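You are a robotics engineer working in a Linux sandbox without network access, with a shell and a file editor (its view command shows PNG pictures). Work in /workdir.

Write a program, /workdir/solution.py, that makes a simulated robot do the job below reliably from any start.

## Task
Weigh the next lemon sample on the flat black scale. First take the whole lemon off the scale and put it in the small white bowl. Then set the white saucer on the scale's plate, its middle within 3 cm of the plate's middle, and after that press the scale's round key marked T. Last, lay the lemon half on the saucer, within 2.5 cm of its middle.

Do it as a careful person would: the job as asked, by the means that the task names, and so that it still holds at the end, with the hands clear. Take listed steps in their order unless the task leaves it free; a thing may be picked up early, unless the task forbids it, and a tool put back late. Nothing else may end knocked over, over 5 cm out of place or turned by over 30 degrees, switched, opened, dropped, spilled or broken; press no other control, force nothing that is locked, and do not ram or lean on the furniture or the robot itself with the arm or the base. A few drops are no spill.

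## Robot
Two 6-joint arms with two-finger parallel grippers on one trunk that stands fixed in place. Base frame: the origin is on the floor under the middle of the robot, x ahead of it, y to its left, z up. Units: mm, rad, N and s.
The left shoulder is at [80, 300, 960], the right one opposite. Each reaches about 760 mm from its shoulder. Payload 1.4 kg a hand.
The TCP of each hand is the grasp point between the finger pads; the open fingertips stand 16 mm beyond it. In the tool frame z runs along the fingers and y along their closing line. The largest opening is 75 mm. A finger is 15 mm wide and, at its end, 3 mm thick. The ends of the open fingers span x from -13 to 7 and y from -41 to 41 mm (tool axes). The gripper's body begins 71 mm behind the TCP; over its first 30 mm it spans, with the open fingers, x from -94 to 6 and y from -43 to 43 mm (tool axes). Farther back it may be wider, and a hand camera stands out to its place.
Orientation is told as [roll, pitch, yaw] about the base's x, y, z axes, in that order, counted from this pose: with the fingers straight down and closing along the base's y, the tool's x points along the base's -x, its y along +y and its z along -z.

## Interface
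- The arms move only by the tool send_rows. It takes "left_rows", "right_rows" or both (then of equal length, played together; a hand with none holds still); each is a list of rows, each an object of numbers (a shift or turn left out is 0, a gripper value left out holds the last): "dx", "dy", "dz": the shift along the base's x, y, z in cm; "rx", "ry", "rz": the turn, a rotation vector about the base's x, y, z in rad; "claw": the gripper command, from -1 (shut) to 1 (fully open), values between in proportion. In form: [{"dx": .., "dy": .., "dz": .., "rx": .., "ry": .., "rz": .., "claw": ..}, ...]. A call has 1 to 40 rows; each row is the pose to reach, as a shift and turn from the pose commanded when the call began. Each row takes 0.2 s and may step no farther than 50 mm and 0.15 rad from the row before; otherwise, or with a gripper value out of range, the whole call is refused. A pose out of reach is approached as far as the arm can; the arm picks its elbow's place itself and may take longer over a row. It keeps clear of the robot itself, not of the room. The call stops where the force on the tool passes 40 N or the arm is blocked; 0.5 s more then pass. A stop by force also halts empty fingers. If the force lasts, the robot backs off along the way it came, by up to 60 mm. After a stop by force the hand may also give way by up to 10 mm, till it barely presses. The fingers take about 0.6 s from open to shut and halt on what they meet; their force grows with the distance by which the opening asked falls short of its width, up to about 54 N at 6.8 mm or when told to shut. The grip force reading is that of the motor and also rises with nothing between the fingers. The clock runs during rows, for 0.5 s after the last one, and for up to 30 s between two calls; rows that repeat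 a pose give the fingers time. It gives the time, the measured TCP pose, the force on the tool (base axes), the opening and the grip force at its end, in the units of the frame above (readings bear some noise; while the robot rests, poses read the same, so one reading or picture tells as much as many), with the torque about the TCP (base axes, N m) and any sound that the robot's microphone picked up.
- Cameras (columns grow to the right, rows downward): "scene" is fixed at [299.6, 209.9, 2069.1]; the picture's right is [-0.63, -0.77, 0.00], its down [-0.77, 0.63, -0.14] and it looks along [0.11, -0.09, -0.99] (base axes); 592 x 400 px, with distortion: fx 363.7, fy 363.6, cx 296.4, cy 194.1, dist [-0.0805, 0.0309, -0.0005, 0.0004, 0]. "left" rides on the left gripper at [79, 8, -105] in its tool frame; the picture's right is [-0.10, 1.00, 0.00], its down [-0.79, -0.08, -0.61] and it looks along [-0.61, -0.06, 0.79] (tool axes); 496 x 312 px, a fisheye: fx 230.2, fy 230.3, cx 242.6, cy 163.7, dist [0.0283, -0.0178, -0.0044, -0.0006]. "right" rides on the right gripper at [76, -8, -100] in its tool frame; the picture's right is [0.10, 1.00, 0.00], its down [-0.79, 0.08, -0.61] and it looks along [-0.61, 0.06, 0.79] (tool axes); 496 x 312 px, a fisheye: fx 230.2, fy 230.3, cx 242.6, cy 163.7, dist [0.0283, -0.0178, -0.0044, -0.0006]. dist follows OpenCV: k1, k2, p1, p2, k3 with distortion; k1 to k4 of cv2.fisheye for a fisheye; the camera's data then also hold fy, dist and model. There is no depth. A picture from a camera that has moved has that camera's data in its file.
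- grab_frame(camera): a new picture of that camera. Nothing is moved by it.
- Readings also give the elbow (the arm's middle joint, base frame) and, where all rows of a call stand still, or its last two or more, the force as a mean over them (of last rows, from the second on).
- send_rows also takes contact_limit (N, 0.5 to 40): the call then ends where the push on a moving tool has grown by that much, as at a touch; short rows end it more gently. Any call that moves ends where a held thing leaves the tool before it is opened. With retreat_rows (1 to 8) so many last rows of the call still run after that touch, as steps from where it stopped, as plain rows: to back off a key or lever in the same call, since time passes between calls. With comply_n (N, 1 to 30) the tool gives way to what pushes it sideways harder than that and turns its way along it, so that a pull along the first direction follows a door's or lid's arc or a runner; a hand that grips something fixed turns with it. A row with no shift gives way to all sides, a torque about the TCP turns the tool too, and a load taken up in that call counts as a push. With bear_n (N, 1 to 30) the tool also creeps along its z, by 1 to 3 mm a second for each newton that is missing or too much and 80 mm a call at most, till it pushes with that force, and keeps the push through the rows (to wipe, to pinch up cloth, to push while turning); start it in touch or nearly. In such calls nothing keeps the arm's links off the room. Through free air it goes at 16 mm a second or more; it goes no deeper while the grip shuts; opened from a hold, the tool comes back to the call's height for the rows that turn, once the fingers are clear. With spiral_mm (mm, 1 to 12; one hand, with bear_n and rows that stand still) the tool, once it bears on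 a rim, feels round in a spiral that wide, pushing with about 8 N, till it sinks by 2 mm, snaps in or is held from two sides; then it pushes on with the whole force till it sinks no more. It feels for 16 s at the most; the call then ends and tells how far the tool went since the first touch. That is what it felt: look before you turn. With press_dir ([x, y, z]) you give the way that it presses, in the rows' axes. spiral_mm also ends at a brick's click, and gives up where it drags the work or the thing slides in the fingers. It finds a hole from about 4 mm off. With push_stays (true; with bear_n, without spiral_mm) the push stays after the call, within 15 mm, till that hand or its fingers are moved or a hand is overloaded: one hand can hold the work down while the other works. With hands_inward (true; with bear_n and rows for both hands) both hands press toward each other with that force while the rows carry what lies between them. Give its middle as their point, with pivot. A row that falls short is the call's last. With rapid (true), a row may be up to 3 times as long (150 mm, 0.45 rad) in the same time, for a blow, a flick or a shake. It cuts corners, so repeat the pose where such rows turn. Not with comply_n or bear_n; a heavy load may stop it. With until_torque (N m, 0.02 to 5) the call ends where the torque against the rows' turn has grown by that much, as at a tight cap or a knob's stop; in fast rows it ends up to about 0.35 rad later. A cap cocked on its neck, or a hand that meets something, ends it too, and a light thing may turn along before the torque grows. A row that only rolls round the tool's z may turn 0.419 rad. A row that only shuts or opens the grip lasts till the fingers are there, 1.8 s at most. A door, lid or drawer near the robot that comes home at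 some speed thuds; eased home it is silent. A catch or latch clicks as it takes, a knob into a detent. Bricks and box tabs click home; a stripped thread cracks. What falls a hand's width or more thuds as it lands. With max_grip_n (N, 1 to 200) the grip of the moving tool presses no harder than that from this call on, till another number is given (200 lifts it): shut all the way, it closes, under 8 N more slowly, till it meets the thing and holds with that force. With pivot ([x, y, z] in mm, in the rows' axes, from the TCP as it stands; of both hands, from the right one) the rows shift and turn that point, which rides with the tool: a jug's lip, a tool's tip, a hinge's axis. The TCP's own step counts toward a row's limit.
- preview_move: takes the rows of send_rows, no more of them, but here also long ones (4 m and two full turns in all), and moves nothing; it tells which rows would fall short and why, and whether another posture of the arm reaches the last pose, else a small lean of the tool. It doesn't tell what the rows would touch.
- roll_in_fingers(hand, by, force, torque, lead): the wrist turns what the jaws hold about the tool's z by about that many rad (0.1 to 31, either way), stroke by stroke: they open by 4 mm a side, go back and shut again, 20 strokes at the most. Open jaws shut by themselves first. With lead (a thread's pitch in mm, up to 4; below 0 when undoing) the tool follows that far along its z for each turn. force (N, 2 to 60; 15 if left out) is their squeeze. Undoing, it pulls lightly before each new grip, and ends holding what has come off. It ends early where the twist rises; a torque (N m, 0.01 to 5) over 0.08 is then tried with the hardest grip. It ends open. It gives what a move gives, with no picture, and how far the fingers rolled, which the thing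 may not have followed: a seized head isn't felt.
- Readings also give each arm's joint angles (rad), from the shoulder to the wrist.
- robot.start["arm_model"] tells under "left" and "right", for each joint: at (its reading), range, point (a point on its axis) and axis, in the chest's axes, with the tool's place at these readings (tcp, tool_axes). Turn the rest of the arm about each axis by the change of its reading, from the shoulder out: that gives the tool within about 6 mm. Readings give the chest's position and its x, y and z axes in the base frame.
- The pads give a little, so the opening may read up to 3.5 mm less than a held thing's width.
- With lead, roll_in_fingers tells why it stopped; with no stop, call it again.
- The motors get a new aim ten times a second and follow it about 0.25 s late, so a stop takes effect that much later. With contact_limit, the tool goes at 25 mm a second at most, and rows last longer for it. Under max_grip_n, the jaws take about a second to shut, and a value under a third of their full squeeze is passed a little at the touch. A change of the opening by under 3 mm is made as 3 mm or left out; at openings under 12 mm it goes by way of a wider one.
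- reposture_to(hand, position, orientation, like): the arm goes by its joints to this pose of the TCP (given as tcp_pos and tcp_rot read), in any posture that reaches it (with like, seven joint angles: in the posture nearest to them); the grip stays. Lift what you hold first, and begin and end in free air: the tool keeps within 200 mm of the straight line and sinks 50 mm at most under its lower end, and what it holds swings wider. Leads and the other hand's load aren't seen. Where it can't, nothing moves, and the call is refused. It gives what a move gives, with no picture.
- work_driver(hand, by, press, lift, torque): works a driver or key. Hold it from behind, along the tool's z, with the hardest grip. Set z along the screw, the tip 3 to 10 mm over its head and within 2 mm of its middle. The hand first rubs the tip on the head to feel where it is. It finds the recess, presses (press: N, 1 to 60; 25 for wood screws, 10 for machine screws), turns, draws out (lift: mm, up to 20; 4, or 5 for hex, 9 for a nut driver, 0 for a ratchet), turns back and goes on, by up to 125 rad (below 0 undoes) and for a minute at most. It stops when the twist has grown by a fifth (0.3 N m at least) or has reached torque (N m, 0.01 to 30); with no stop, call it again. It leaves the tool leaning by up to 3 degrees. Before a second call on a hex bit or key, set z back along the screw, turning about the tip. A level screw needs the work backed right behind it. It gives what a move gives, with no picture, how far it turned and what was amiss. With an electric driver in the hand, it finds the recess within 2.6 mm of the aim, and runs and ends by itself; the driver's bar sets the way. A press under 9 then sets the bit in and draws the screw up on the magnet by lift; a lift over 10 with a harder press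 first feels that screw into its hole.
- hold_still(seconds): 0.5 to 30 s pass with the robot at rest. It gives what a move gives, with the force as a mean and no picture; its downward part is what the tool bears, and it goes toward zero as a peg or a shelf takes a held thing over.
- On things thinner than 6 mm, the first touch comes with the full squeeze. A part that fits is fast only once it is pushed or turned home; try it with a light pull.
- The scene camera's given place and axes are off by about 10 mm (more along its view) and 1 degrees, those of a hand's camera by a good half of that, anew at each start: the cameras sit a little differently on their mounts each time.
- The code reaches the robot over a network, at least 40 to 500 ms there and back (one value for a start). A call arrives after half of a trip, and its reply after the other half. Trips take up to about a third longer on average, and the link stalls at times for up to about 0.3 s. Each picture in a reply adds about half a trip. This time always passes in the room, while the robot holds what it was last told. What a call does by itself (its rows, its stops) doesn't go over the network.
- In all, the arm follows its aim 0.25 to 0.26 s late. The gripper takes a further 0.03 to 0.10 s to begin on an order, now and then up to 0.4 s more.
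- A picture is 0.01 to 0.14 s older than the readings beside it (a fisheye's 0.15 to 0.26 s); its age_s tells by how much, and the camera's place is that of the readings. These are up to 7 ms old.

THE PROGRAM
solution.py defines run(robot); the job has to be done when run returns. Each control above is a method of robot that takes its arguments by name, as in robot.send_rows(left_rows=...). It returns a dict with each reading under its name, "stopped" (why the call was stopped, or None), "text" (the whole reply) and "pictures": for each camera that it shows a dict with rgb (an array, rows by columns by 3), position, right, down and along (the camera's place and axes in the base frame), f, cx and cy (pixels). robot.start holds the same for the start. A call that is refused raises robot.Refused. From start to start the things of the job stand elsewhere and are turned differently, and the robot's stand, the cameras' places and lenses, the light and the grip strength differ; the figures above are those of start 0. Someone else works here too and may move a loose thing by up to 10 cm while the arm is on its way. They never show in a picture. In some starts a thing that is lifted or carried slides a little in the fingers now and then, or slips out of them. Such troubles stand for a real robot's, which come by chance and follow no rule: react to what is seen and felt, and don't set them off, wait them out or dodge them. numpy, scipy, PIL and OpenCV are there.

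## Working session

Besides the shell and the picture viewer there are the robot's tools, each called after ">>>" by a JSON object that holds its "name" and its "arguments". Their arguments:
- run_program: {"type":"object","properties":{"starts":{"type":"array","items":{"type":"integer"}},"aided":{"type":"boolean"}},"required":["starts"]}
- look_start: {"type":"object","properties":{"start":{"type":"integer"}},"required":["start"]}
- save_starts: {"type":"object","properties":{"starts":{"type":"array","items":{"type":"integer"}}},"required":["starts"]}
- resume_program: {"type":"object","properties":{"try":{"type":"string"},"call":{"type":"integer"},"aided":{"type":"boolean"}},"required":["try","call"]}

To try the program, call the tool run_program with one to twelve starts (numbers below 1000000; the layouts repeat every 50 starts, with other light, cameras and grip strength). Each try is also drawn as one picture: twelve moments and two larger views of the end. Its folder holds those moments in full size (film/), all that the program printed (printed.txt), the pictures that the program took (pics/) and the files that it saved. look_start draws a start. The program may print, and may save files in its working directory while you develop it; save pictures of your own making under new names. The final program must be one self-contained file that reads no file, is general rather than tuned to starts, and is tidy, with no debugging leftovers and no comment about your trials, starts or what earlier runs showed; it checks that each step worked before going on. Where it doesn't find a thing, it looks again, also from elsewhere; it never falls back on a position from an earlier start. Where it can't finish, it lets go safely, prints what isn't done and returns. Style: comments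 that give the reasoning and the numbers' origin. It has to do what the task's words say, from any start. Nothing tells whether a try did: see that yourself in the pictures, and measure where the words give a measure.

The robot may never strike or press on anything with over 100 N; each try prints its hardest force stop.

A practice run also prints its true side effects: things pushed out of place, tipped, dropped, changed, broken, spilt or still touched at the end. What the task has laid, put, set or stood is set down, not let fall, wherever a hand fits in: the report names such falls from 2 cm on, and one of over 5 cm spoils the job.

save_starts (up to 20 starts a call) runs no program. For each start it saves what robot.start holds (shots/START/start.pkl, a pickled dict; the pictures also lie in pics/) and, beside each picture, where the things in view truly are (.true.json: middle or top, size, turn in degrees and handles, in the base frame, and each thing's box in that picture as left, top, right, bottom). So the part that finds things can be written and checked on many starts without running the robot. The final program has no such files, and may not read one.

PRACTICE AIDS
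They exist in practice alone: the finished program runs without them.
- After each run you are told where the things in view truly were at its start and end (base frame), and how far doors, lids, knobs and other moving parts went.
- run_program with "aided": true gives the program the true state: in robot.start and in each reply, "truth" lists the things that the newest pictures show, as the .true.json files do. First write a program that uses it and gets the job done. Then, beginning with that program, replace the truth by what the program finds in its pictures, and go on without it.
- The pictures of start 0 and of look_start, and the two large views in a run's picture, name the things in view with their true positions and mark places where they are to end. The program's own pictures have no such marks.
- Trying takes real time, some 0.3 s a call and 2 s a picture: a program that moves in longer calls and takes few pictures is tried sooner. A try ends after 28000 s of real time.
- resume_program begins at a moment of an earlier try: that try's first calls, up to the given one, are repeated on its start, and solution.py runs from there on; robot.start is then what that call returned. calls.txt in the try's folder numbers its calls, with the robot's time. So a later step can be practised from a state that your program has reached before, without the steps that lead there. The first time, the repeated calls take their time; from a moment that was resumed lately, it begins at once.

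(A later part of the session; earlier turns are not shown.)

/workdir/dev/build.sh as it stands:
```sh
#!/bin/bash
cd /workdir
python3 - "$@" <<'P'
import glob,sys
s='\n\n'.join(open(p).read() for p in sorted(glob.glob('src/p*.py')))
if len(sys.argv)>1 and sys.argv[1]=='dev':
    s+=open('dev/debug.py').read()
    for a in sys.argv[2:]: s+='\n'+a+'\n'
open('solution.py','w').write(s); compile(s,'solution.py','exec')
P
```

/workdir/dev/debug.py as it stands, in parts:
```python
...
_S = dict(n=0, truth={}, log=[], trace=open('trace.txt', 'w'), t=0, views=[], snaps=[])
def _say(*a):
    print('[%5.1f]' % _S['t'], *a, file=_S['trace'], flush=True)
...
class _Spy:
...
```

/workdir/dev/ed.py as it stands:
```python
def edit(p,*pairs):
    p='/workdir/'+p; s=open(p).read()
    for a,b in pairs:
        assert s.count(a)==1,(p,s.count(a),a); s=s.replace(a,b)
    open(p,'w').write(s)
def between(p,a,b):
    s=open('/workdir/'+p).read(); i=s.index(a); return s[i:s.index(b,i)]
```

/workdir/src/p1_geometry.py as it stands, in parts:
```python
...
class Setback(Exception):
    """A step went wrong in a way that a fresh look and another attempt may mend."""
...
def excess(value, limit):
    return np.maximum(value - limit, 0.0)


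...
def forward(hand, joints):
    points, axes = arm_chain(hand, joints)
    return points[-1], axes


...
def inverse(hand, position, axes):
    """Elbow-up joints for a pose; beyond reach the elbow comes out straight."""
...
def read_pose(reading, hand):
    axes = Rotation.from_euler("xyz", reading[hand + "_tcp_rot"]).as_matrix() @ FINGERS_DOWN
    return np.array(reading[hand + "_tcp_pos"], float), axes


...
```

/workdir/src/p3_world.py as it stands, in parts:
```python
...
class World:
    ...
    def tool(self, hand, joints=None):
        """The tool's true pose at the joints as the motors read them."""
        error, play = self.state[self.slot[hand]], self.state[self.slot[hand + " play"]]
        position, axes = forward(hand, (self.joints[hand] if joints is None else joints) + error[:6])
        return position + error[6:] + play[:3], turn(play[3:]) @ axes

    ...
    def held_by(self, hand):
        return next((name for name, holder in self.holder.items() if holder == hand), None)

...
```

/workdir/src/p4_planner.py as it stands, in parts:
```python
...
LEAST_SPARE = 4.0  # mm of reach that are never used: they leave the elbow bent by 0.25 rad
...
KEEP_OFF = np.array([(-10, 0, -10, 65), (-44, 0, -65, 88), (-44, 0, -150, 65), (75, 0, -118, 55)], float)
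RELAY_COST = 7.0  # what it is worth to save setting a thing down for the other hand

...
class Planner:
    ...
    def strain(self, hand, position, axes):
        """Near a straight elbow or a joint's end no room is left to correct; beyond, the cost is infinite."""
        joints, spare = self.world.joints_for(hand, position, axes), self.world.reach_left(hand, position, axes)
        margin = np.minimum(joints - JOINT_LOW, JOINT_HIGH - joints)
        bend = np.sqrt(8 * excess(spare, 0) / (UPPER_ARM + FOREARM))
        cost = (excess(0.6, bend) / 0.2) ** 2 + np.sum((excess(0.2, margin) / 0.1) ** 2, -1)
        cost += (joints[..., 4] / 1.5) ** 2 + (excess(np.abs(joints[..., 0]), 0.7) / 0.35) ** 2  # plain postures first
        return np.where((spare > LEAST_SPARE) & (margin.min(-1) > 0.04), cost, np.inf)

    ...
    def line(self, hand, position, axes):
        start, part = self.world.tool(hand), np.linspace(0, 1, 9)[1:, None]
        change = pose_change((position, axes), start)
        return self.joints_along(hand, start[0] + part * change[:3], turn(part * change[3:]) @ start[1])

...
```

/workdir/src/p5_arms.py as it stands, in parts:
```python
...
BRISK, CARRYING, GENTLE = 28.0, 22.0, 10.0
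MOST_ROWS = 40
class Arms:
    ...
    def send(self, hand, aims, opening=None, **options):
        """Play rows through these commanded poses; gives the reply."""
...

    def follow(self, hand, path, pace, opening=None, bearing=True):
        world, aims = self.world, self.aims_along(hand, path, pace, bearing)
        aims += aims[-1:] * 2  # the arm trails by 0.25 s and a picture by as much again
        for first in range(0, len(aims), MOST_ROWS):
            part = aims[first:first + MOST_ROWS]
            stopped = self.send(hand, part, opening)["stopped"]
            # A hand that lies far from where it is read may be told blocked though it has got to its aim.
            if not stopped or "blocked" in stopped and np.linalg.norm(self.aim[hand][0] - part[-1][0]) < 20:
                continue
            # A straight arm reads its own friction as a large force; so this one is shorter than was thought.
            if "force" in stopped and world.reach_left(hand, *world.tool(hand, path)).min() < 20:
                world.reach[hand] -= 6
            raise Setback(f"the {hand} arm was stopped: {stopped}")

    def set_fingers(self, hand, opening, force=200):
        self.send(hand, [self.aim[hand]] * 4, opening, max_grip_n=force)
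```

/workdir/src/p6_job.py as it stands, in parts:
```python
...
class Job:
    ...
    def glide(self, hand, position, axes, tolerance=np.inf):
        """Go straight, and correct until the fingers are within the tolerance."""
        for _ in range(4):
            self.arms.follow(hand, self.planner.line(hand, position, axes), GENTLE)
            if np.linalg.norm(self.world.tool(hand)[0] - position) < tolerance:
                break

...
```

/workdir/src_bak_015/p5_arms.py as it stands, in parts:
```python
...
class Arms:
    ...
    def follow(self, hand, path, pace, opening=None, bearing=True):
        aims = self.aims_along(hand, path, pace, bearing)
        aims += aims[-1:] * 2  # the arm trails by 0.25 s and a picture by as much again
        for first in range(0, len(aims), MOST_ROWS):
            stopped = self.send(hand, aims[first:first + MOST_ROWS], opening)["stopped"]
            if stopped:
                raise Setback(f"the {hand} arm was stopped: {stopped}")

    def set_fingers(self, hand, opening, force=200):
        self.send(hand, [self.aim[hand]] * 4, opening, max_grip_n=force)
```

```bash
cd /workdir && cat > /tmp/e.py <<'E'
exec(open('dev/ed.py').read())
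edit('src/p5_arms.py',
('''bearing=True):
        world, aims =''','''bearing=True):
        """Move along a path of joints; gives whether the arm is held at its end or was let sag there."""
        world, aims ='''),
('''            part = aims[first:first + MOST_ROWS]
            stopped = self.send(hand, part, opening)["stopped"]
            # A hand that lies far from where it is read may be told blocked though it has got to its aim.
            if not stopped or "blocked" in stopped and np.linalg.norm(self.aim[hand][0] - part[-1][0]) < 20:
                continue
''','''            stopped = self.send(hand, aims[first:first + MOST_ROWS], opening)["stopped"]
            if not stopped:
                continue
            # A hand that lies far from where it is read may be told blocked though it has got there.
            if "blocked" in stopped and np.linalg.norm(self.aim[hand][0] - forward(hand, path[-1])[0]) < 35:
                return False
'''),
('''            raise Setback(f"the {hand} arm was stopped: {stopped}")
''','''            raise Setback(f"the {hand} arm was stopped: {stopped}")
        return True
'''))
edit('src/p6_job.py',
('''            self.arms.follow(hand, self.planner.line(hand, position, axes), GENTLE)
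            if np.linalg.norm(self.world.tool(hand)[0] - position) < tolerance:
''','''            held = self.arms.follow(hand, self.planner.line(hand, position, axes), GENTLE)
            if not held or np.linalg.norm(self.world.tool(hand)[0] - position) < tolerance:
'''))
edit('src/p4_planner.py',
('''RELAY_COST = 7.0 ''','''# An arm that truly lies 65 mm off its command counts as blocked; sag and the lead on friction take 30 of them.
MOST_MISREAD = 35.0
RELAY_COST = 7.0 '''),
('''        return np.where((spare > LEAST_SPARE)''','''        cost += (excess(np.linalg.norm(forward(hand, joints)[0] - position, axis=-1), MOST_MISREAD) / 10) ** 2
        return np.where((spare > LEAST_SPARE)'''))
E
python3 /tmp/e.py && dev/build.sh dev "MOST_ROUNDS = 14" "MOST_MISREAD = 1000" && echo ok
```

```text
ok
```

>>> {"name": "run_program", "arguments": {"starts": [34], "aided": true}}

```text
start 34: the program ran to its end; ended at 238 s after 114 calls; force stops 0; side effects: none; picture: runs/018_start34/film.png
truly, at the start (base frame, mm): lemon middle [627.0, -9.0, 966.0]; sugar bowl middle [681.0, -220.0, 941.0], turned -90.0 degrees; saucer middle [505.0, 257.0, 930.0], turned 106.0 degrees; kitchen scale pan top [629.0, 0.0, 938.0], turned -90.0 degrees; kitchen scale tare button middle [525.0, -55.0, 939.0], slid to -0.0 (shut 0.0, open 2.0); lemon half middle [512.0, -253.0, 939.0], turned 80.0 degrees; blender start key middle [516.0, 430.0, 982.0], slid to -0.0 (shut 0.0, open 4.0); blender jar middle [613.0, 430.0, 1165.0], turned -90.0 degrees; blender sound hood middle [616.0, 430.0, 1288.0], turned to -0.0 degrees (shut 0.0, open 95.0); kitchen scale middle [611.0, 0.0, 929.0], turned -90.0 degrees
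truly, at the end (base frame, mm): lemon middle [675.0, -223.0, 953.0]; sugar bowl middle [680.0, -221.0, 941.0], turned -90.0 degrees; saucer middle [631.0, -2.0, 948.0], turned 69.0 degrees; kitchen scale pan top [629.0, 0.0, 938.0], turned -90.0 degrees; kitchen scale tare button middle [525.0, -56.0, 939.0], slid to -0.0 (shut 0.0, open 2.0); lemon half middle [633.0, -1.0, 963.0], turned 102.0 degrees; blender start key middle [516.0, 430.0, 982.0], slid to -0.0 (shut 0.0, open 4.0); blender jar middle [613.0, 430.0, 1165.0], turned -90.0 degrees
truly, parts that move: kitchen scale tare button slides from 0 (shut) to 2 (open) mm: -0 at the start, -0 to 2 on the way, -0 at the end; blender start key slides from 0 (shut) to 4 (open) mm: -0 at the start, -0 to -0 on the way, -0 at the end; blender sound hood turns from 0 (shut) to 95 (open) degrees: -0 at the start, -0 to -0 on the way, -0 at the end
```

```bash
cd /workdir && grep -E "travel|glide|fingers|PICK|PUT|LET|TARE|!!|SETB|pressed" runs/018_start34/trace.txt | cut -c1-150 | sed -n 7,70p; dev/build.sh dev "MOST_ROUNDS = 14"
```

```text
[ 28.6]   travel right [ 260. -300. 1040.] err [ 0.7 -1.9 -1.8]
[ 28.6] PICK RIGHT LEMON c1.1 [621.7 -12.5 963.7] tilt57 side33 roll-39 spare22
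[ 41.6]   travel right [ 589.4  -80.7 1012.7] err [1.  0.3 5.2]
[ 44.5]   glide right [606.8 -45.2 988.4] err [-2.8 -0.  -2.4] [-0.3  0.4  0.1] F [-5.9, -2.3, -1.9]
[ 46.9]   glide right [616.3 -23.6 974.1] err [ 1.6 -0.1  3.1] [ 0.5 -0.3  0.2] F [-7.0, -3.3, -1.3]
[ 49.0]   glide right [623.   -9.5 964.3] err [-0.3 -0.2 -0.1] [ 0.  -0.1  0. ] F [-6.4, -2.9, -2.4]
[ 53.0]   fingers right 0 -> 53.9 force 23.2
[ 58.2]   !! stopped in row 6 (right hand): the arm was blocked; the commanded pose is now the measured one ['stopped in row 6 (right hand): the arm w
[ 58.2]   glide right [ 623.7   -8.9 1014.6] err [-1.9 -2.8 -9.2] [-0.7  1.7 -0.3] F [0.6, 0.6, -1.1]
[ 58.2] PUT RIGHT LEMON 
[ 66.9]   travel right [ 673.5 -219.3 1016.2] err [-1.5  0.5 -4.5]
[ 68.7]   glide right [ 672.9 -220.6 1016.1] err [0.8 1.6 5.5] [ 0.2 -0.7 -0. ] F [5.1, 1.5, 1.6]
[ 73.0]   glide right [ 673.2 -221.2  976. ] err [-1.2 -0.   0.4] [-0.2  0.2 -0.1] F [-6.4, -1.5, -3.3]
[ 73.0] LET_GO RIGHT LEMON 
[ 79.4]   !! stopped in row 4 (right hand): the arm was blocked; the commanded pose is now the measured one ['stopped in row 4 (right hand): the arm w
[ 79.4]   fingers right 66 -> 65.8 force 0.1
[ 83.6]   glide right [ 646.  -220.3 1012.7] err [ 1.3 -0.  -2.4] [-0.1  0.3  0.3] F [2.6, -0.1, -1.2]
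[ 89.5]   travel right [ 260. -300. 1040.] err [-1.5 -0.1  1.7]
[ 89.5] PICK RIGHT SAUCER c0.6 [492.9 184.1 942.3] tilt66 side30 roll-104 spare91
[101.9]   travel right [480.8 102.8 978.9] err [ 1.6 -2.  -0.6]
[104.8]   glide right [486.6 144.6 960.8] err [-1.4 -1.  -1.5] [-0.2  0.3  0. ] F [-3.1, -4.0, 1.0]
[107.2]   glide right [488.9 170.3 950. ] err [0.1 0.8 2.2] [ 0.5 -0.4  0.2] F [-4.3, -3.6, 0.1]
[109.3]   glide right [490.7 187.5 942.8] err [ 0.5 -0.4 -0.9] [-0.2 -0.1 -0.1] F [-2.7, -4.5, 1.0]
[111.5]   !! stopped in row 4 (right hand): the arm was blocked; the commanded pose is now the measured one ['stopped in row 4 (right hand): the arm w
[111.5]   fingers right 0 -> 1.7 force 51.0
[115.0]   !! stopped in row 7 (right hand): the arm was blocked; the commanded pose is now the measured one ['stopped in row 7 (right hand): the arm w
[115.0]   glide right [491.6 186.3 963.1] err [ -1.6  -2.1 -17.7] [-1.4  1.5  0.1] F [-0.1, -0.8, -0.2]
[115.0] PUT RIGHT SAUCER 
[121.9]   travel right [576.6 -52.2 982.6] err [ -7.1  -1.2 -15.5]
[129.3]   !! stopped in row 5 (right hand): the arm was blocked; the commanded pose is now the measured one ['stopped in row 5 (right hand): the arm w
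[129.3]   glide right [576.8 -53.3 981.3] err [ -3.5  -4.3 -17.3] [-1.1  2.7 -0.3] F [-0.3, -0.2, -0.5]
[137.1]   !! stopped in row 5 (right hand): the arm was blocked; the commanded pose is now the measured one ['stopped in row 5 (right hand): the arm w
[137.1]   glide right [576.9 -53.8 968.8] err [-2.2 -0.6 -6.7] [-0.6  1.2 -0.1] F [0.3, 0.6, 0.1]
[137.1] LET_GO RIGHT SAUCER 
[146.9]   fingers right 18 -> 17.6 force 0.1
[150.6]   !! stopped in row 13 (right hand): the arm was blocked; the commanded pose is now the measured one ['stopped in row 13 (right hand): the arm
[150.6]   glide right [535.9 -92.1 981.9] err [ 1.6  1.6 -1.7] [ 0.4 -0.  -0. ] F [-0.2, 0.8, -1.2]
[161.8]   travel right [ 260. -300. 1040.] err [0.3 1.3 1.5]
[161.8] TARE  
[167.7]   travel right [ 522.1  -56.7 1002.8] err [ 0.4 -3.3  0.1]
[170.0]   glide right [522.1 -56.3 982.7] err [-0.4  0.2  2.7] [ 0.1 -0.2  0.2] F [-2.4, -1.1, -0.1]
[176.2]   glide right [522.4 -56.1 965.7] err [ 0.8 -0.5  1.2] [ 0.1 -0.3  0.2] F [2.1, 1.0, 1.7]
[178.8]   !! None ['heard: click']
[178.8]   pressed F [4.8, 2.4, 5.3] tip-key [-0.4  0.9 -2.4]
[189.1]   travel right [ 260. -300. 1040.] err [ 1.1  0.6 -2.3]
[189.1] PICK RIGHT HALF c0.4 [ 504.  -251.6  940.6] tilt48 side-11 roll10 spare188
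[193.7]   travel right [ 437.1 -250.  1000.9] err [-0.6  0.1 -1.3]
[196.6]   glide right [ 469.5 -251.4  971. ] err [-0.5  0.7 -1.1] [ 0.1  0.3 -0.1] F [-2.9, 0.4, -0.8]
[198.9]   glide right [ 488.9 -252.5  953. ] err [-1.7 -0.5 -1.9] [-0.1  0.6  0.5] F [-2.3, -0.5, 0.8]
[203.8]   glide right [ 502.  -252.9  941. ] err [0.3 0.3 1.1] [0.1 0.1 0.2] F [3.7, 1.2, 1.1]
[206.3]   fingers right 0 -> 52.1 force 16.8
[210.1]   glide right [ 500.  -253.1  966.6] err [-0.9  1.8  1.4] [-0.   0.5  0.1] F [-0.2, -0.5, -3.1]
[210.1] PUT RIGHT HALF 
[216.0]   travel right [620.8  -4.1 991.7] err [ 1.9 -2.1  3.8]
[217.7]   glide right [620.   -3.5 991.6] err [0.  0.7 0.2] [-0.1 -0.3  0.1] F [-6.6, -4.1, -1.9]
[220.4]   !! stopped in row 7 (right hand): the arm was blocked; the commanded pose is now the measured one ['stopped in row 7 (right hand): the arm w
[220.4]   glide right [619.8  -3.3 973.7] err [ -2.3  -1.3 -11.2] [-0.7  1.6  0.1] F [-3.8, -1.1, -1.6]
[220.4] LET_GO RIGHT HALF 
[225.9]   !! stopped in row 4 (right hand): the arm was blocked; the commanded pose is now the measured one ['stopped in row 4 (right hand): the arm w
[225.9]   fingers right 68 -> 68.0 force 0.1
[230.6]   !! stopped in row 13 (right hand): the arm was blocked; the commanded pose is now the measured one ['stopped in row 13 (right hand): the arm
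[230.6]   glide right [ 594.   -12.7 1013.4] err [ 2.4 -0.3 -6.1] [-0.5  0.5 -0.2] F [-1.1, -0.3, -0.4]
[237.9]   travel right [ 260. -300. 1040.] err [-1.2  0.2  1.5]
```

>>> {"name": "run_program", "arguments": {"starts": [34,48,35], "aided": true}}

```text
start 34: the program ran to its end; ended at 221 s after 105 calls; force stops 0; side effects: none; picture: runs/019_start34/film.png
truly, at the start (base frame, mm): lemon middle [627.0, -9.0, 966.0]; sugar bowl middle [681.0, -220.0, 941.0], turned -90.0 degrees; saucer middle [505.0, 257.0, 930.0], turned 106.0 degrees; kitchen scale pan top [629.0, 0.0, 938.0], turned -90.0 degrees; kitchen scale tare button middle [525.0, -55.0, 939.0], slid to -0.0 (shut 0.0, open 2.0); lemon half middle [512.0, -253.0, 939.0], turned 80.0 degrees; blender start key middle [516.0, 430.0, 982.0], slid to -0.0 (shut 0.0, open 4.0); blender jar middle [613.0, 430.0, 1165.0], turned -90.0 degrees; blender sound hood middle [616.0, 430.0, 1288.0], turned to -0.0 degrees (shut 0.0, open 95.0); kitchen scale middle [611.0, 0.0, 929.0], turned -90.0 degrees
truly, at the end (base frame, mm): lemon middle [673.0, -222.0, 952.0]; sugar bowl middle [677.0, -222.0, 941.0], turned -90.0 degrees; saucer middle [632.0, 1.0, 948.0], turned 86.0 degrees; kitchen scale pan top [629.0, 0.0, 938.0], turned -90.0 degrees; kitchen scale tare button middle [525.0, -55.0, 939.0], slid to -0.0 (shut 0.0, open 2.0); lemon half middle [631.0, 2.0, 963.0], turned 97.0 degrees; blender start key middle [516.0, 430.0, 982.0], slid to -0.0 (shut 0.0, open 4.0); blender jar middle [613.0, 430.0, 1165.0], turned -90.0 degrees; blender sound hood middle [616.0, 430.0, 1288.0], turned to -0.0 degrees (shut 0.0, open 95.0)
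truly, parts that move: kitchen scale tare button slides from 0 (shut) to 2 (open) mm: -0 at the start, -0 to 1.8 on the way, -0 at the end; blender start key slides from 0 (shut) to 4 (open) mm: -0 at the start, -0 to -0 on the way, -0 at the end; blender sound hood turns from 0 (shut) to 95 (open) degrees: -0 at the start, -0 to -0 on the way, -0 at the end; kettle lid turns from 0 (shut) to 82 (open) degrees: -0 at the start, -0 to -0 on the way, -0 at the end
Setback: the half is not as it was.

start 48: the program ran to its end; ended at 275 s after 124 calls; force stops 0; side effects: none; picture: runs/019_start48/film.png
truly, at the start (base frame, mm): lemon middle [646.0, 89.0, 966.0]; sugar bowl middle [672.0, -242.0, 941.0], turned 33.0 degrees; saucer middle [550.0, 316.0, 930.0], turned 173.0 degrees; kitchen scale pan top [648.0, 98.0, 938.0], turned -90.0 degrees; kitchen scale tare button middle [544.0, 43.0, 939.0], slid to -0.0 (shut 0.0, open 2.0); lemon half middle [604.0, -124.0, 939.0], turned 163.0 degrees; kitchen scale middle [630.0, 98.0, 929.0], turned -90.0 degrees; soy drink carton middle [572.0, 349.0, 602.0], turned -90.0 degrees; whole milk carton middle [572.0, 237.0, 602.0], turned -89.0 degrees; blender start key middle [666.0, 480.0, 982.0], slid to -0.0 (shut 0.0, open 4.0); cold brew bottle middle [573.0, -316.0, 573.0], turned -91.0 degrees; bottle fridge door middle [460.0, -272.0, 490.0], turned to 0.0 degrees (shut 0.0, open 100.0); milk fridge door middle [460.0, 348.0, 490.0], turned to 0.0 degrees (shut 0.0, open 100.0); oat drink carton middle [570.0, 461.0, 602.0], turned -91.0 degrees; cold brew bottle middle [572.0, -224.0, 573.0], turned -89.0 degrees; oat drink carton middle [570.0, 126.0, 602.0], turned -91.0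 degrees
truly, at the end (base frame, mm): lemon middle [664.0, -238.0, 953.0]; sugar bowl middle [669.0, -241.0, 941.0], turned 31.0 degrees; saucer middle [648.0, 98.0, 948.0], turned 165.0 degrees; kitchen scale pan top [648.0, 98.0, 938.0], turned -90.0 degrees; kitchen scale tare button middle [544.0, 43.0, 939.0], slid to -0.0 (shut 0.0, open 2.0); lemon half middle [646.0, 98.0, 963.0], turned -168.0 degrees; kitchen scale middle [630.0, 98.0, 929.0], turned -90.0 degrees; blender start key middle [666.0, 480.0, 982.0], slid to -0.0 (shut 0.0, open 4.0)
truly, parts that move: kitchen scale tare button slides from 0 (shut) to 2 (open) mm: -0 at the start, -0 to 1.1 on the way, -0 at the end; blender start key slides from 0 (shut) to 4 (open) mm: -0 at the start, -0 to -0 on the way, -0 at the end; bottle fridge door turns from 0 (shut) to 100 (open) degrees: 0 at the start, 0 to 0 on the way, 0 at the end; milk fridge door turns from 0 (shut) to 100 (open) degrees: 0 at the start, 0 to 0 on the way, 0 at the end; kettle lid turns from 0 (shut) to 82 (open) degrees: -0 at the start, -0 to -0 on the way, -0 at the end; blender sound hood turns from 0 (shut) to 95 (open) degrees: -0 at the start, -0 to -0 on the way, -0 at the end
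Setback: the saucer is not as it was.

start 35: the program ran to its end; ended at 215 s after 95 calls; force stops 0; side effects: none; picture: runs/019_start35/film.png
truly, at the start (base frame, mm): lemon middle [646.0, 51.0, 966.0]; sugar bowl middle [676.0, -223.0, 941.0], turned -9.0 degrees; saucer middle [515.0, 413.0, 930.0], turned -166.0 degrees; kitchen scale pan top [648.0, 60.0, 938.0], turned -90.0 degrees; kitchen scale tare button middle [544.0, 5.0, 939.0], slid to -0.0 (shut 0.0, open 2.0); lemon half middle [510.0, -234.0, 939.0], turned 26.0 degrees; blender start key middle [666.0, 430.0, 982.0], slid to -0.0 (shut 0.0, open 4.0); soy drink carton middle [572.0, 299.0, 602.0], turned -90.0 degrees; kitchen scale middle [630.0, 60.0, 929.0], turned -90.0 degrees; oat drink carton middle [570.0, 411.0, 602.0], turned -91.0 degrees; whole milk carton middle [572.0, 187.0, 602.0], turned -89.0 degrees; cold brew bottle middle [572.0, -274.0, 573.0], turned -89.0 degrees; milk fridge door middle [460.0, 298.0, 490.0], turned to 0.0 degrees (shut 0.0, open 100.0); bottle fridge door middle [460.0, -322.0, 490.0], turned to 0.0 degrees (shut 0.0, open 100.0); cold brew bottle middle [573.0, -366.0, 573.0], turned -91.0 degrees; cold brew bottle middle [572.0, -181.0, 573.0], turned -93.0 degrees
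truly, at the end (base frame, mm): lemon middle [668.0, -226.0, 953.0]; sugar bowl middle [674.0, -225.0, 941.0], turned -7.0 degrees; saucer middle [647.0, 60.0, 948.0], turned 174.0 degrees; kitchen scale pan top [648.0, 60.0, 938.0], turned -90.0 degrees; kitchen scale tare button middle [544.0, 5.0, 939.0], slid to -0.0 (shut 0.0, open 2.0); lemon half middle [634.0, 57.0, 963.0], turned 47.0 degrees; blender start key middle [666.0, 430.0, 982.0], slid to -0.0 (shut 0.0, open 4.0)
truly, parts that move: kitchen scale tare button slides from 0 (shut) to 2 (open) mm: -0 at the start, -0 to 2 on the way, -0 at the end; blender start key slides from 0 (shut) to 4 (open) mm: -0 at the start, -0 to -0 on the way, -0 at the end; milk fridge door turns from 0 (shut) to 100 (open) degrees: 0 at the start, 0 to 0 on the way, 0 at the end; bottle fridge door turns from 0 (shut) to 100 (open) degrees: 0 at the start, 0 to 0 on the way, 0 at the end
```

View /workdir/runs/019_start48/film.png

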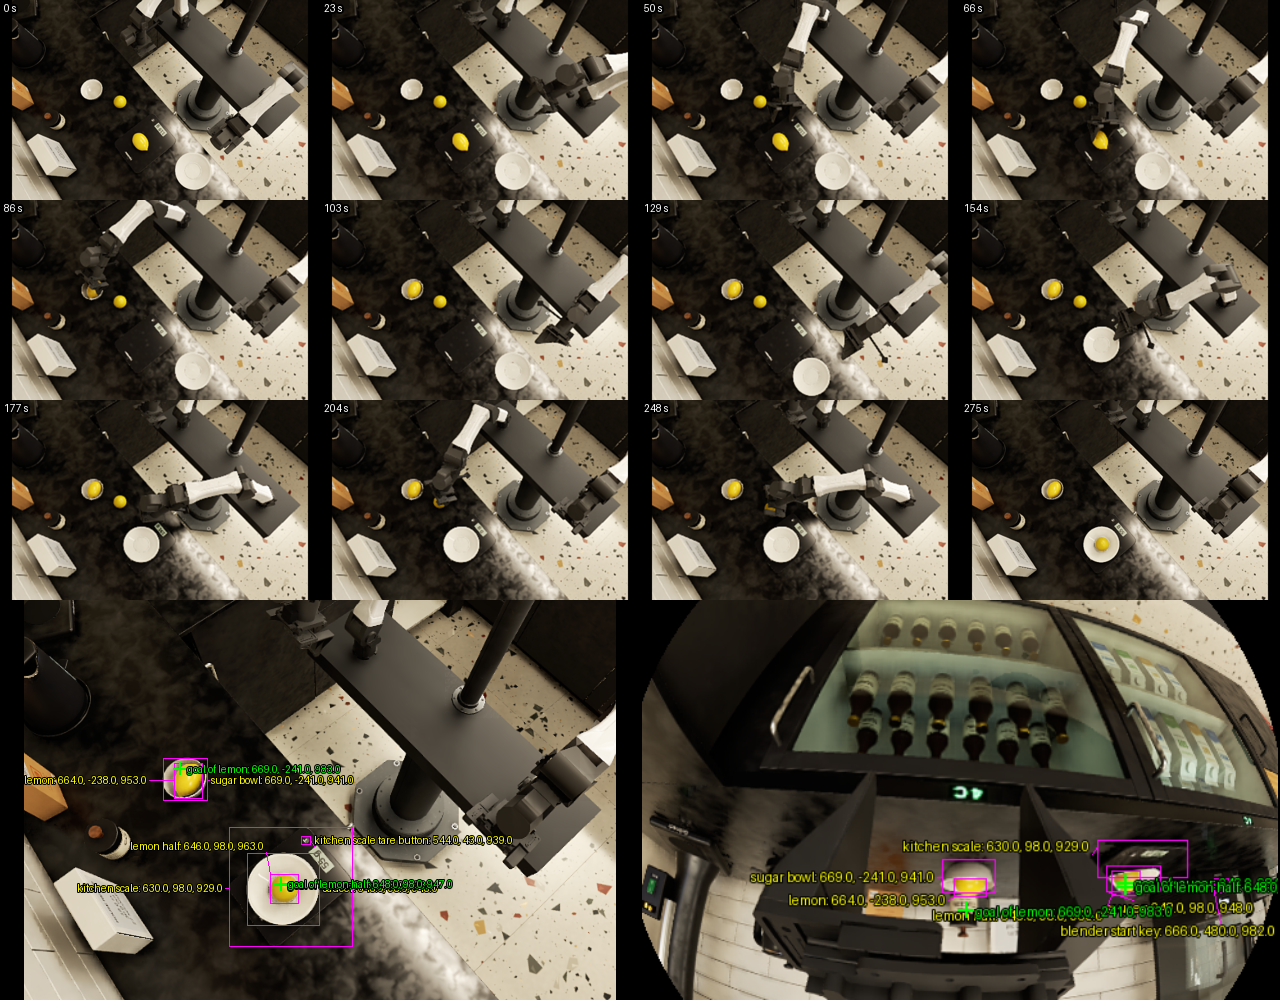

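```bash
cd /workdir && grep -E "PICK|pressed|text width|!!|SETBACK" runs/019_*/trace.txt | cut -c1-190; grep -A22 "PUT .* HALF" runs/019_start35/trace.txt | cut -c1-200 | tail -32
```

```text
runs/019_start34/trace.txt:[ 28.7] PICK RIGHT LEMON c1.4 [621.3 -16.8 966.4] tilt60 side41 roll-53 spare22
runs/019_start34/trace.txt:[ 86.0] PICK LEFT SAUCER c0.7 [431.  250.8 941.4] tilt66 side2 roll-94 spare362
runs/019_start34/trace.txt:[149.1]   !! None ['heard: click']
runs/019_start34/trace.txt:[149.1]   pressed F [4.3, 1.6, 5.8] tip-key [-0.4  0.9 -2.5]
runs/019_start34/trace.txt:[153.6]   text width 29.0
runs/019_start34/trace.txt:[159.2] PICK RIGHT HALF c0.6 [ 506.8 -258.   941.3] tilt45 side28 roll-40 spare146
runs/019_start34/trace.txt:[166.2] SETBACK the half is not as it was
runs/019_start34/trace.txt:[172.2] PICK RIGHT HALF c0.4 [ 499.3 -318.5  940.2] tilt42 side3 roll-5 spare168
runs/019_start34/trace.txt:[213.4]   !! stopped in row 13 (right hand): the arm was blocked; the commanded pose is now the measured one ['stopped in row 13 (right hand): the arm was blocked;
runs/019_start35/trace.txt:[ 35.9] PICK RIGHT LEMON c3.4 [640.9  52.4 968. ] tilt63 side31 roll-46 spare16
runs/019_start35/trace.txt:[ 93.8] PICK LEFT SAUCER c0.2 [442.9 411.  943.8] tilt66 side-5 roll93 spare341
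runs/019_start35/trace.txt:[156.5]   !! None ['heard: click']
runs/019_start35/trace.txt:[156.5]   pressed F [5.7, -2.7, 3.8] tip-key [ 1.2 -1.4 -1.6]
runs/019_start35/trace.txt:[161.3]   text width 28.0
runs/019_start35/trace.txt:[167.4] PICK RIGHT HALF c0.4 [ 505.4 -222.6  941.4] tilt48 side-8 roll7 spare182
runs/019_start48/trace.txt:[ 37.1] PICK RIGHT LEMON c5.6 [640.7  88.5 968.2] tilt63 side16 roll-38 spare9
runs/019_start48/trace.txt:[ 94.9] PICK LEFT SAUCER c0.2 [479.8 304.9 944.1] tilt66 side2 roll-92 spare321
runs/019_start48/trace.txt:[106.6] SETBACK the saucer is not as it was
runs/019_start48/trace.txt:[120.9] PICK LEFT SAUCER c0.2 [564.  293.6 943.2] tilt66 side-7 roll92 spare242
runs/019_start48/trace.txt:[181.2]   !! None ['heard: click']
runs/019_start48/trace.txt:[181.2]   pressed F [4.5, -1.8, 3.0] tip-key [-0.2 -0.  -1.3]
runs/019_start48/trace.txt:[186.3]   text width 29.0
runs/019_start48/trace.txt:[192.4] PICK RIGHT HALF c0.4 [ 601.  -117.5  940.5] tilt39 side-14 roll20 spare28
runs/019_start48/trace.txt:[234.3] PICK LEFT HALF c0.7 [579.  -57.2 939.5] tilt48 side-2 roll0 spare24
[188.8] PUT RIGHT HALF 
[188.8]   plan put c7.1 [632.8  58.6 969.6] tilt57 side-7 roll14 spare6 
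[195.3]   travel right [632.8  58.6 997.6] err [0.3 0.5 4.5]
[195.3]   view 32 right bowl:h lemon:h scale:h(21,58) half:s(79,95)[ 4.8 11.2 -1.1] saucer:s(86,100)[ 0.8  8.9 -0.1]
[195.3]      in hand half [ 1.3  1.3 15.9] axis [-70.   -0.1 -71.4] tilt 17.3
[195.3]   plan put c7.2 [629.9  57.9 978.8] tilt58 side-7 roll13 spare9 
[197.1]   glide right [ 629.9   57.9 1006.8] err [-1.   0.9 -6.9] [-0.6  0.5  0.4] F [-5.5, -3.6, -3.1]
[197.1]   view 33 right bowl:h lemon:h scale:s(30,100)[1.7 7.4 0. ] half:s(82,96)[ 5.4 11.5 -1.2] saucer:s(86,100)[ 1.6  9.1 -0.1]
[197.1]      in hand half [ 1.2  1.3 16.1] axis [-70.1  -0.2 -71.3] tilt 16.7
[197.1]   plan put c7.3 [630.5  57.9 978.8] tilt58 side-7 roll13 spare9 
[199.2]   glide right [630.5  57.9 988.8] err [-0.2  0.7 -2.4] [-0.1  0.2 -0.3] F [7.9, 4.9, 0.9]
[199.2]   view 34 right bowl:h lemon:h scale:s(73,93)[1.6 7.4 0. ] half:s(73,88)[ 6.  10.9 -0.7] saucer:s(82,100)[ 1.8  9.3 -0.1]
[199.2]      in hand half [ 1.   1.3 16.4] axis [-69.7  -0.5 -71.7] tilt 17.5
[199.2]   plan put c7.5 [630.4  58.  978.9] tilt58 side-7 roll13 spare9 
[199.2] LET_GO RIGHT HALF 
[204.6]   fingers right 68 -> 67.5 force 0.0
[207.8]   glide right [ 599.1   44.2 1026.7] err [ 3.7  0.9 -2.6] [ 0.  -0.5 -0.1] F [6.8, 3.6, 2.0]
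[214.6]   travel right [ 260. -300. 1040.] err [-2.   0.8  2.9]
[214.6] SURVEY  
[214.6]   view 35 scene saucer:s(100,100)[1.8 7.6 0. ] bowl:s(77,98)[ 3.3 10.5 -0.1] lemon:s(84,85)[ 2.3 11.  -2.4] half:s(100,100)[ 2.5  7.5 -2.6] scale:s(100,100)[2.2 7.5 0. ]
```

```bash
cd /workdir && cat > dev/fault.py <<'E'
_sr = _Spy.send_rows
_left = set(FAULTS)
def _faulty(s, **k):
    J = _S['job']; key = next(x for x in k if x.endswith('_rows')); h = key[:-5]; n = J.world.held_by(h); rows = k[key]
    if n in _left and _S.get('tag', '').startswith('put') and len(rows) > 12:
        _left.discard(n)
        rng = np.random.default_rng(int(abs(s.start['left_tcp_pos'][0]) * 1000 + abs(s.start['right_tcp_pos'][1]) * 10) + len(n))
        cut = int(len(rows) * rng.uniform(0.2, 0.85))
        _sr(s, **{key: rows[:cut]})
        _say('  !! FAULT', n, 'cut', cut, 'of', len(rows), 'at', J.world.tool(h, inverse(h, *read_pose(_S['log'][-1][2], h)))[0])
        _sr(s, **{key: [dict(claw=1.0)] * 3})
        if n == 'saucer':
            z = J.world.tool(h, inverse(h, *read_pose(_S['log'][-1][2], h)))[1][:, 2]
            _sr(s, **{key: [dict(dx=-3.5 * z[0], dy=-3.5 * z[1], dz=-3.5 * z[2])] * 2})
        else:
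            _sr(s, **{key: [dict(dz=1.5)] * 2})
        r = dict(_sr(s, **{key: [dict(claw=-1.0)] * 4}))
        r['stopped'] = 'stopped in row 1 (%s hand): the held thing left the tool' % h
        return r
    return _sr(s, **k)
_Spy.send_rows = _faulty
E
dev/build.sh dev "MOST_ROUNDS = 16" "FAULTS = ('lemon','saucer','half')" "$(cat dev/fault.py)" && echo ok
```

```text
ok
```

>>> {"name": "run_program", "arguments": {"starts": [1,2,5,9,13], "aided": true}}

```text
start 1: the program ran to its end; ended at 340 s after 138 calls; force stops 0; side effects: none; picture: runs/020_start1/film.png
truly, at the start (base frame, mm): lemon middle [642.0, -59.0, 966.0]; sugar bowl middle [696.0, -270.0, 941.0], turned -90.0 degrees; saucer middle [528.0, 148.0, 930.0], turned -14.0 degrees; kitchen scale pan top [644.0, -50.0, 938.0], turned -90.0 degrees; kitchen scale tare button middle [540.0, -105.0, 939.0], slid to -0.0 (shut 0.0, open 2.0); lemon half middle [514.0, -360.0, 939.0], turned 133.0 degrees; blender start key middle [566.0, 380.0, 982.0], slid to -0.0 (shut 0.0, open 4.0); blender jar middle [663.0, 380.0, 1165.0], turned -90.0 degrees; blender sound hood middle [666.0, 380.0, 1288.0], turned to -0.0 degrees (shut 0.0, open 95.0)
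truly, at the end (base frame, mm): lemon middle [693.0, -284.0, 953.0]; sugar bowl middle [695.0, -276.0, 941.0], turned -101.0 degrees; saucer middle [643.0, -42.0, 948.0], turned -28.0 degrees; kitchen scale tare button middle [540.0, -105.0, 939.0], slid to -0.0 (shut 0.0, open 2.0); lemon half middle [627.0, -39.0, 963.0], turned -81.0 degrees; blender start key middle [566.0, 380.0, 982.0], slid to -0.0 (shut 0.0, open 4.0); kitchen scale middle [626.0, -50.0, 929.0], turned -90.0 degrees
truly, parts that move: kitchen scale tare button slides from 0 (shut) to 2 (open) mm: -0 at the start, -0 to 2 on the way, -0 at the end; blender start key slides from 0 (shut) to 4 (open) mm: -0 at the start, -0 to -0 on the way, -0 at the end; blender sound hood turns from 0 (shut) to 95 (open) degrees: -0 at the start, -0 to -0 on the way, -0 at the end
Setback: the right arm was stopped: stopped in row 1 (right hand): the held thing left the tool.
Setback: the right arm was stopped: stopped in row 1 (right hand): the held thing left the tool.
Setback: the right arm was stopped: stopped in row 1 (right hand): the held thing left the tool.
Setback: the right arm was stopped: stopped in row 15 (right hand): the held thing left the tool; the commanded pose is now the measured one.
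Setback: the half is not as it was.
Setback: the half is not as it was.

start 2: the program ran to its end; ended at 645 s after 223 calls; force stops 0; side effects: none; picture: runs/020_start2/film.png
truly, at the start (base frame, mm): lemon middle [630.0, -59.0, 966.0]; sugar bowl middle [569.0, -246.0, 941.0], turned -174.0 degrees; saucer middle [491.0, 313.0, 930.0], turned -158.0 degrees; kitchen scale pan top [632.0, -50.0, 938.0], turned -90.0 degrees; kitchen scale tare button middle [528.0, -105.0, 939.0], slid to -0.0 (shut 0.0, open 2.0); lemon half middle [534.0, -360.0, 939.0], turned 45.0 degrees; blender start key middle [566.0, 380.0, 982.0], slid to -0.0 (shut 0.0, open 4.0); blender jar middle [663.0, 380.0, 1165.0], turned -90.0 degrees; blender sound hood middle [666.0, 380.0, 1288.0], turned to -0.0 degrees (shut 0.0, open 95.0)
truly, at the end (base frame, mm): lemon middle [555.0, -272.0, 954.0]; sugar bowl middle [562.0, -273.0, 941.0], turned -172.0 degrees; saucer middle [632.0, -53.0, 948.0], turned 178.0 degrees; kitchen scale pan top [632.0, -50.0, 938.0], turned -90.0 degrees; kitchen scale tare button middle [528.0, -105.0, 939.0], slid to -0.0 (shut 0.0, open 2.0); lemon half middle [631.0, -50.0, 963.0], turned 2.0 degrees; blender start key middle [566.0, 380.0, 982.0], slid to -0.0 (shut 0.0, open 4.0); blender jar middle [663.0, 380.0, 1165.0], turned -90.0 degrees; kitchen scale middle [614.0, -50.0, 929.0], turned -90.0 degrees
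truly, parts that move: kitchen scale tare button slides from 0 (shut) to 2 (open) mm: -0 at the start, -0 to 1.4 on the way, -0 at the end; blender start key slides from 0 (shut) to 4 (open) mm: -0 at the start, -0 to -0 on the way, -0 at the end; blender sound hood turns from 0 (shut) to 95 (open) degrees: -0 at the start, -0 to -0 on the way, -0 at the end
Setback: the right arm was stopped: stopped in row 1 (right hand): the held thing left the tool.
Setback: the left arm was stopped: stopped in row 1 (left hand): the held thing left the tool.
Setback: the saucer is not as it was.
Setback: the right arm was stopped: stopped in row 1 (right hand): the held thing left the tool.
Setback: the half cannot be taken as planned.
Setback: the half cannot be taken as planned.
Setback: the half cannot be taken as planned.
Setback: the half cannot be taken as planned.
Setback: the half cannot be taken as planned.
Setback: the half cannot be taken as planned.
Setback: the half is not as it was.

start 5: the program ran to its end; ended at 392 s after 173 calls; force stops 0; side effects: none; picture: runs/020_start5/film.png
truly, at the start (base frame, mm): lemon middle [627.0, -9.0, 966.0]; sugar bowl middle [615.0, -218.0, 941.0], turned -119.0 degrees; saucer middle [529.0, 251.0, 930.0], turned 144.0 degrees; kitchen scale pan top [629.0, 0.0, 938.0], turned -90.0 degrees; kitchen scale tare button middle [525.0, -55.0, 939.0], slid to -0.0 (shut 0.0, open 2.0); lemon half middle [434.0, -127.0, 939.0], turned 176.0 degrees; blender start key middle [616.0, 430.0, 982.0], slid to -0.0 (shut 0.0, open 4.0); soy drink carton middle [522.0, 299.0, 602.0], turned -90.0 degrees; oat drink carton middle [520.0, 411.0, 602.0], turned -91.0 degrees; whole milk carton middle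 [522.0, 187.0, 602.0], turned -89.0 degrees; cold brew bottle middle [522.0, -274.0, 573.0], turned -89.0 degrees; cold brew bottle middle [523.0, -366.0, 573.0], turned -91.0 degrees; bottle fridge door middle [410.0, -322.0, 490.0], turned to 0.0 degrees (shut 0.0, open 100.0); milk fridge door middle [410.0, 298.0, 490.0], turned to 0.0 degrees (shut 0.0, open 100.0); cold brew bottle middle [522.0, -181.0, 573.0], turned -93.0 degrees; cold brew bottle middle [523.0, -460.0, 573.0], turned -89.0 degrees
truly, at the end (base frame, mm): lemon middle [611.0, -213.0, 953.0]; sugar bowl middle [615.0, -218.0, 941.0], turned -119.0 degrees; saucer middle [631.0, 7.0, 948.0], turned 138.0 degrees; kitchen scale pan top [629.0, 0.0, 938.0], turned -90.0 degrees; kitchen scale tare button middle [525.0, -55.0, 939.0], slid to -0.0 (shut 0.0, open 2.0); lemon half middle [636.0, 7.0, 963.0], turned 171.0 degrees; blender start key middle [616.0, 430.0, 982.0], slid to -0.0 (shut 0.0, open 4.0)
truly, parts that move: kitchen scale tare button slides from 0 (shut) to 2 (open) mm: -0 at the start, -0 to 2 on the way, -0 at the end; blender start key slides from 0 (shut) to 4 (open) mm: -0 at the start, -0 to -0 on the way, -0 at the end; bottle fridge door turns from 0 (shut) to 100 (open) degrees: 0 at the start, 0 to 0 on the way, 0 at the end; milk fridge door turns from 0 (shut) to 100 (open) degrees: 0 at the start, 0 to 0 on the way, 0 at the end; blender sound hood turns from 0 (shut) to 95 (open) degrees: -0 at the start, -0 to -0 on the way, -0 at the end
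Setback: the right arm was stopped: stopped in row 1 (right hand): the held thing left the tool.
Setback: the left arm was stopped: stopped in row 1 (left hand): the held thing left the tool.
Setback: the right arm was stopped: stopped in row 1 (right hand): the held thing left the tool.

start 9: the program ran to its end; ended at 368 s after 165 calls; force stops 0; side effects: none; picture: runs/020_start9/film.png
truly, at the start (base frame, mm): lemon middle [526.0, 513.0, 966.0]; sugar bowl middle [621.0, 325.0, 941.0], turned -143.0 degrees; saucer middle [158.0, 636.0, 930.0], turned -116.0 degrees; kitchen scale tare button middle [486.0, 409.0, 939.0], slid to -0.0 (shut 0.0, open 2.0); lemon half middle [540.0, 257.0, 939.0], turned -61.0 degrees; kitchen scale middle [508.0, 508.0, 929.0], turned -45.0 degrees; blender start key middle [167.0, 775.0, 982.0], slid to -0.0 (shut 0.0, open 4.0); blender jar middle [235.0, 843.0, 1165.0], turned -45.0 degrees
truly, at the end (base frame, mm): lemon middle [618.0, 321.0, 954.0]; sugar bowl middle [622.0, 323.0, 941.0], turned -143.0 degrees; saucer middle [522.0, 523.0, 948.0], turned -145.0 degrees; kitchen scale pan top [521.0, 521.0, 938.0], turned -45.0 degrees; kitchen scale tare button middle [486.0, 409.0, 939.0], slid to -0.0 (shut 0.0, open 2.0); lemon half middle [521.0, 524.0, 963.0], turned -31.0 degrees; kitchen scale middle [508.0, 508.0, 929.0], turned -45.0 degrees
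truly, parts that move: kitchen scale tare button slides from 0 (shut) to 2 (open) mm: -0 at the start, -0 to 2 on the way, -0 at the end; blender start key slides from 0 (shut) to 4 (open) mm: -0 at the start, -0 to -0 on the way, -0 at the end
Setback: the left arm was stopped: stopped in row 1 (left hand): the held thing left the tool.
Setback: the left arm was stopped: stopped in row 1 (left hand): the held thing left the tool.
Setback: the left arm was stopped: stopped in row 1 (left hand): the held thing left the tool.

start 13: the program ran to its end; ended at 230 s after 108 calls; force stops 0; side effects: lemon half was let fall 3 cm into its place; picture: runs/020_start13/film.png
truly, at the start (base frame, mm): lemon middle [547.0, -59.0, 966.0]; sugar bowl middle [548.0, -405.0, 941.0], turned -59.0 degrees; saucer middle [499.0, 269.0, 930.0], turned -54.0 degrees; kitchen scale pan top [549.0, -50.0, 938.0], turned -90.0 degrees; kitchen scale tare button middle [445.0, -105.0, 939.0], slid to -0.0 (shut 0.0, open 2.0); lemon half middle [563.0, -181.0, 939.0], turned -81.0 degrees; blender start key middle [616.0, 380.0, 982.0], slid to -0.0 (shut 0.0, open 4.0); kitchen scale middle [531.0, -50.0, 929.0], turned -90.0 degrees; oat drink carton middle [520.0, 361.0, 602.0], turned -91.0 degrees; soy drink carton middle [522.0, 249.0, 602.0], turned -90.0 degrees; cold brew bottle middle [522.0, -324.0, 573.0], turned -89.0 degrees; cold brew bottle middle [522.0, -231.0, 573.0], turned -93.0 degrees; whole milk carton middle [522.0, 137.0, 602.0], turned -89.0 degrees; whole milk carton middle [523.0, 473.0, 602.0], turned -90.0 degrees; cold brew bottle middle [523.0, -416.0, 573.0], turned -91.0 degrees; milk fridge door middle [410.0, 248.0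, 490.0], turned to 0.0 degrees (shut 0.0, open 100.0)
truly, at the end (base frame, mm): lemon middle [544.0, -396.0, 954.0]; sugar bowl middle [541.0, -405.0, 941.0], turned -71.0 degrees; saucer middle [548.0, -50.0, 948.0], turned -75.0 degrees; kitchen scale pan top [549.0, -50.0, 938.0], turned -90.0 degrees; kitchen scale tare button middle [445.0, -105.0, 939.0], slid to -0.0 (shut 0.0, open 2.0); lemon half middle [551.0, -54.0, 963.0], turned -81.0 degrees; blender start key middle [616.0, 380.0, 982.0], slid to -0.0 (shut 0.0, open 4.0); kitchen scale middle [531.0, -50.0, 929.0], turned -90.0 degrees
truly, parts that move: kitchen scale tare button slides from 0 (shut) to 2 (open) mm: -0 at the start, -0 to 2 on the way, -0 at the end; blender start key slides from 0 (shut) to 4 (open) mm: -0 at the start, -0 to -0 on the way, -0 at the end; milk fridge door turns from 0 (shut) to 100 (open) degrees: 0 at the start, 0 to 0 on the way, 0 at the end; bottle fridge door turns from 0 (shut) to 100 (open) degrees: 0 at the start, 0 to 0 on the way, 0 at the end; blender sound hood turns from 0 (shut) to 95 (open) degrees: -0 at the start, -0 to -0 on the way, -0 at the end; kettle lid turns from 0 (shut) to 82 (open) degrees: -0 at the start, -0 to -0 on the way, -0 at the end
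Setback: the right arm was stopped: stopped in row 1 (right hand): the held thing left the tool.
Setback: the left arm was stopped: stopped in row 1 (left hand): the held thing left the tool.
Setback: the right arm was stopped: stopped in row 1 (right hand): the held thing left the tool.
```

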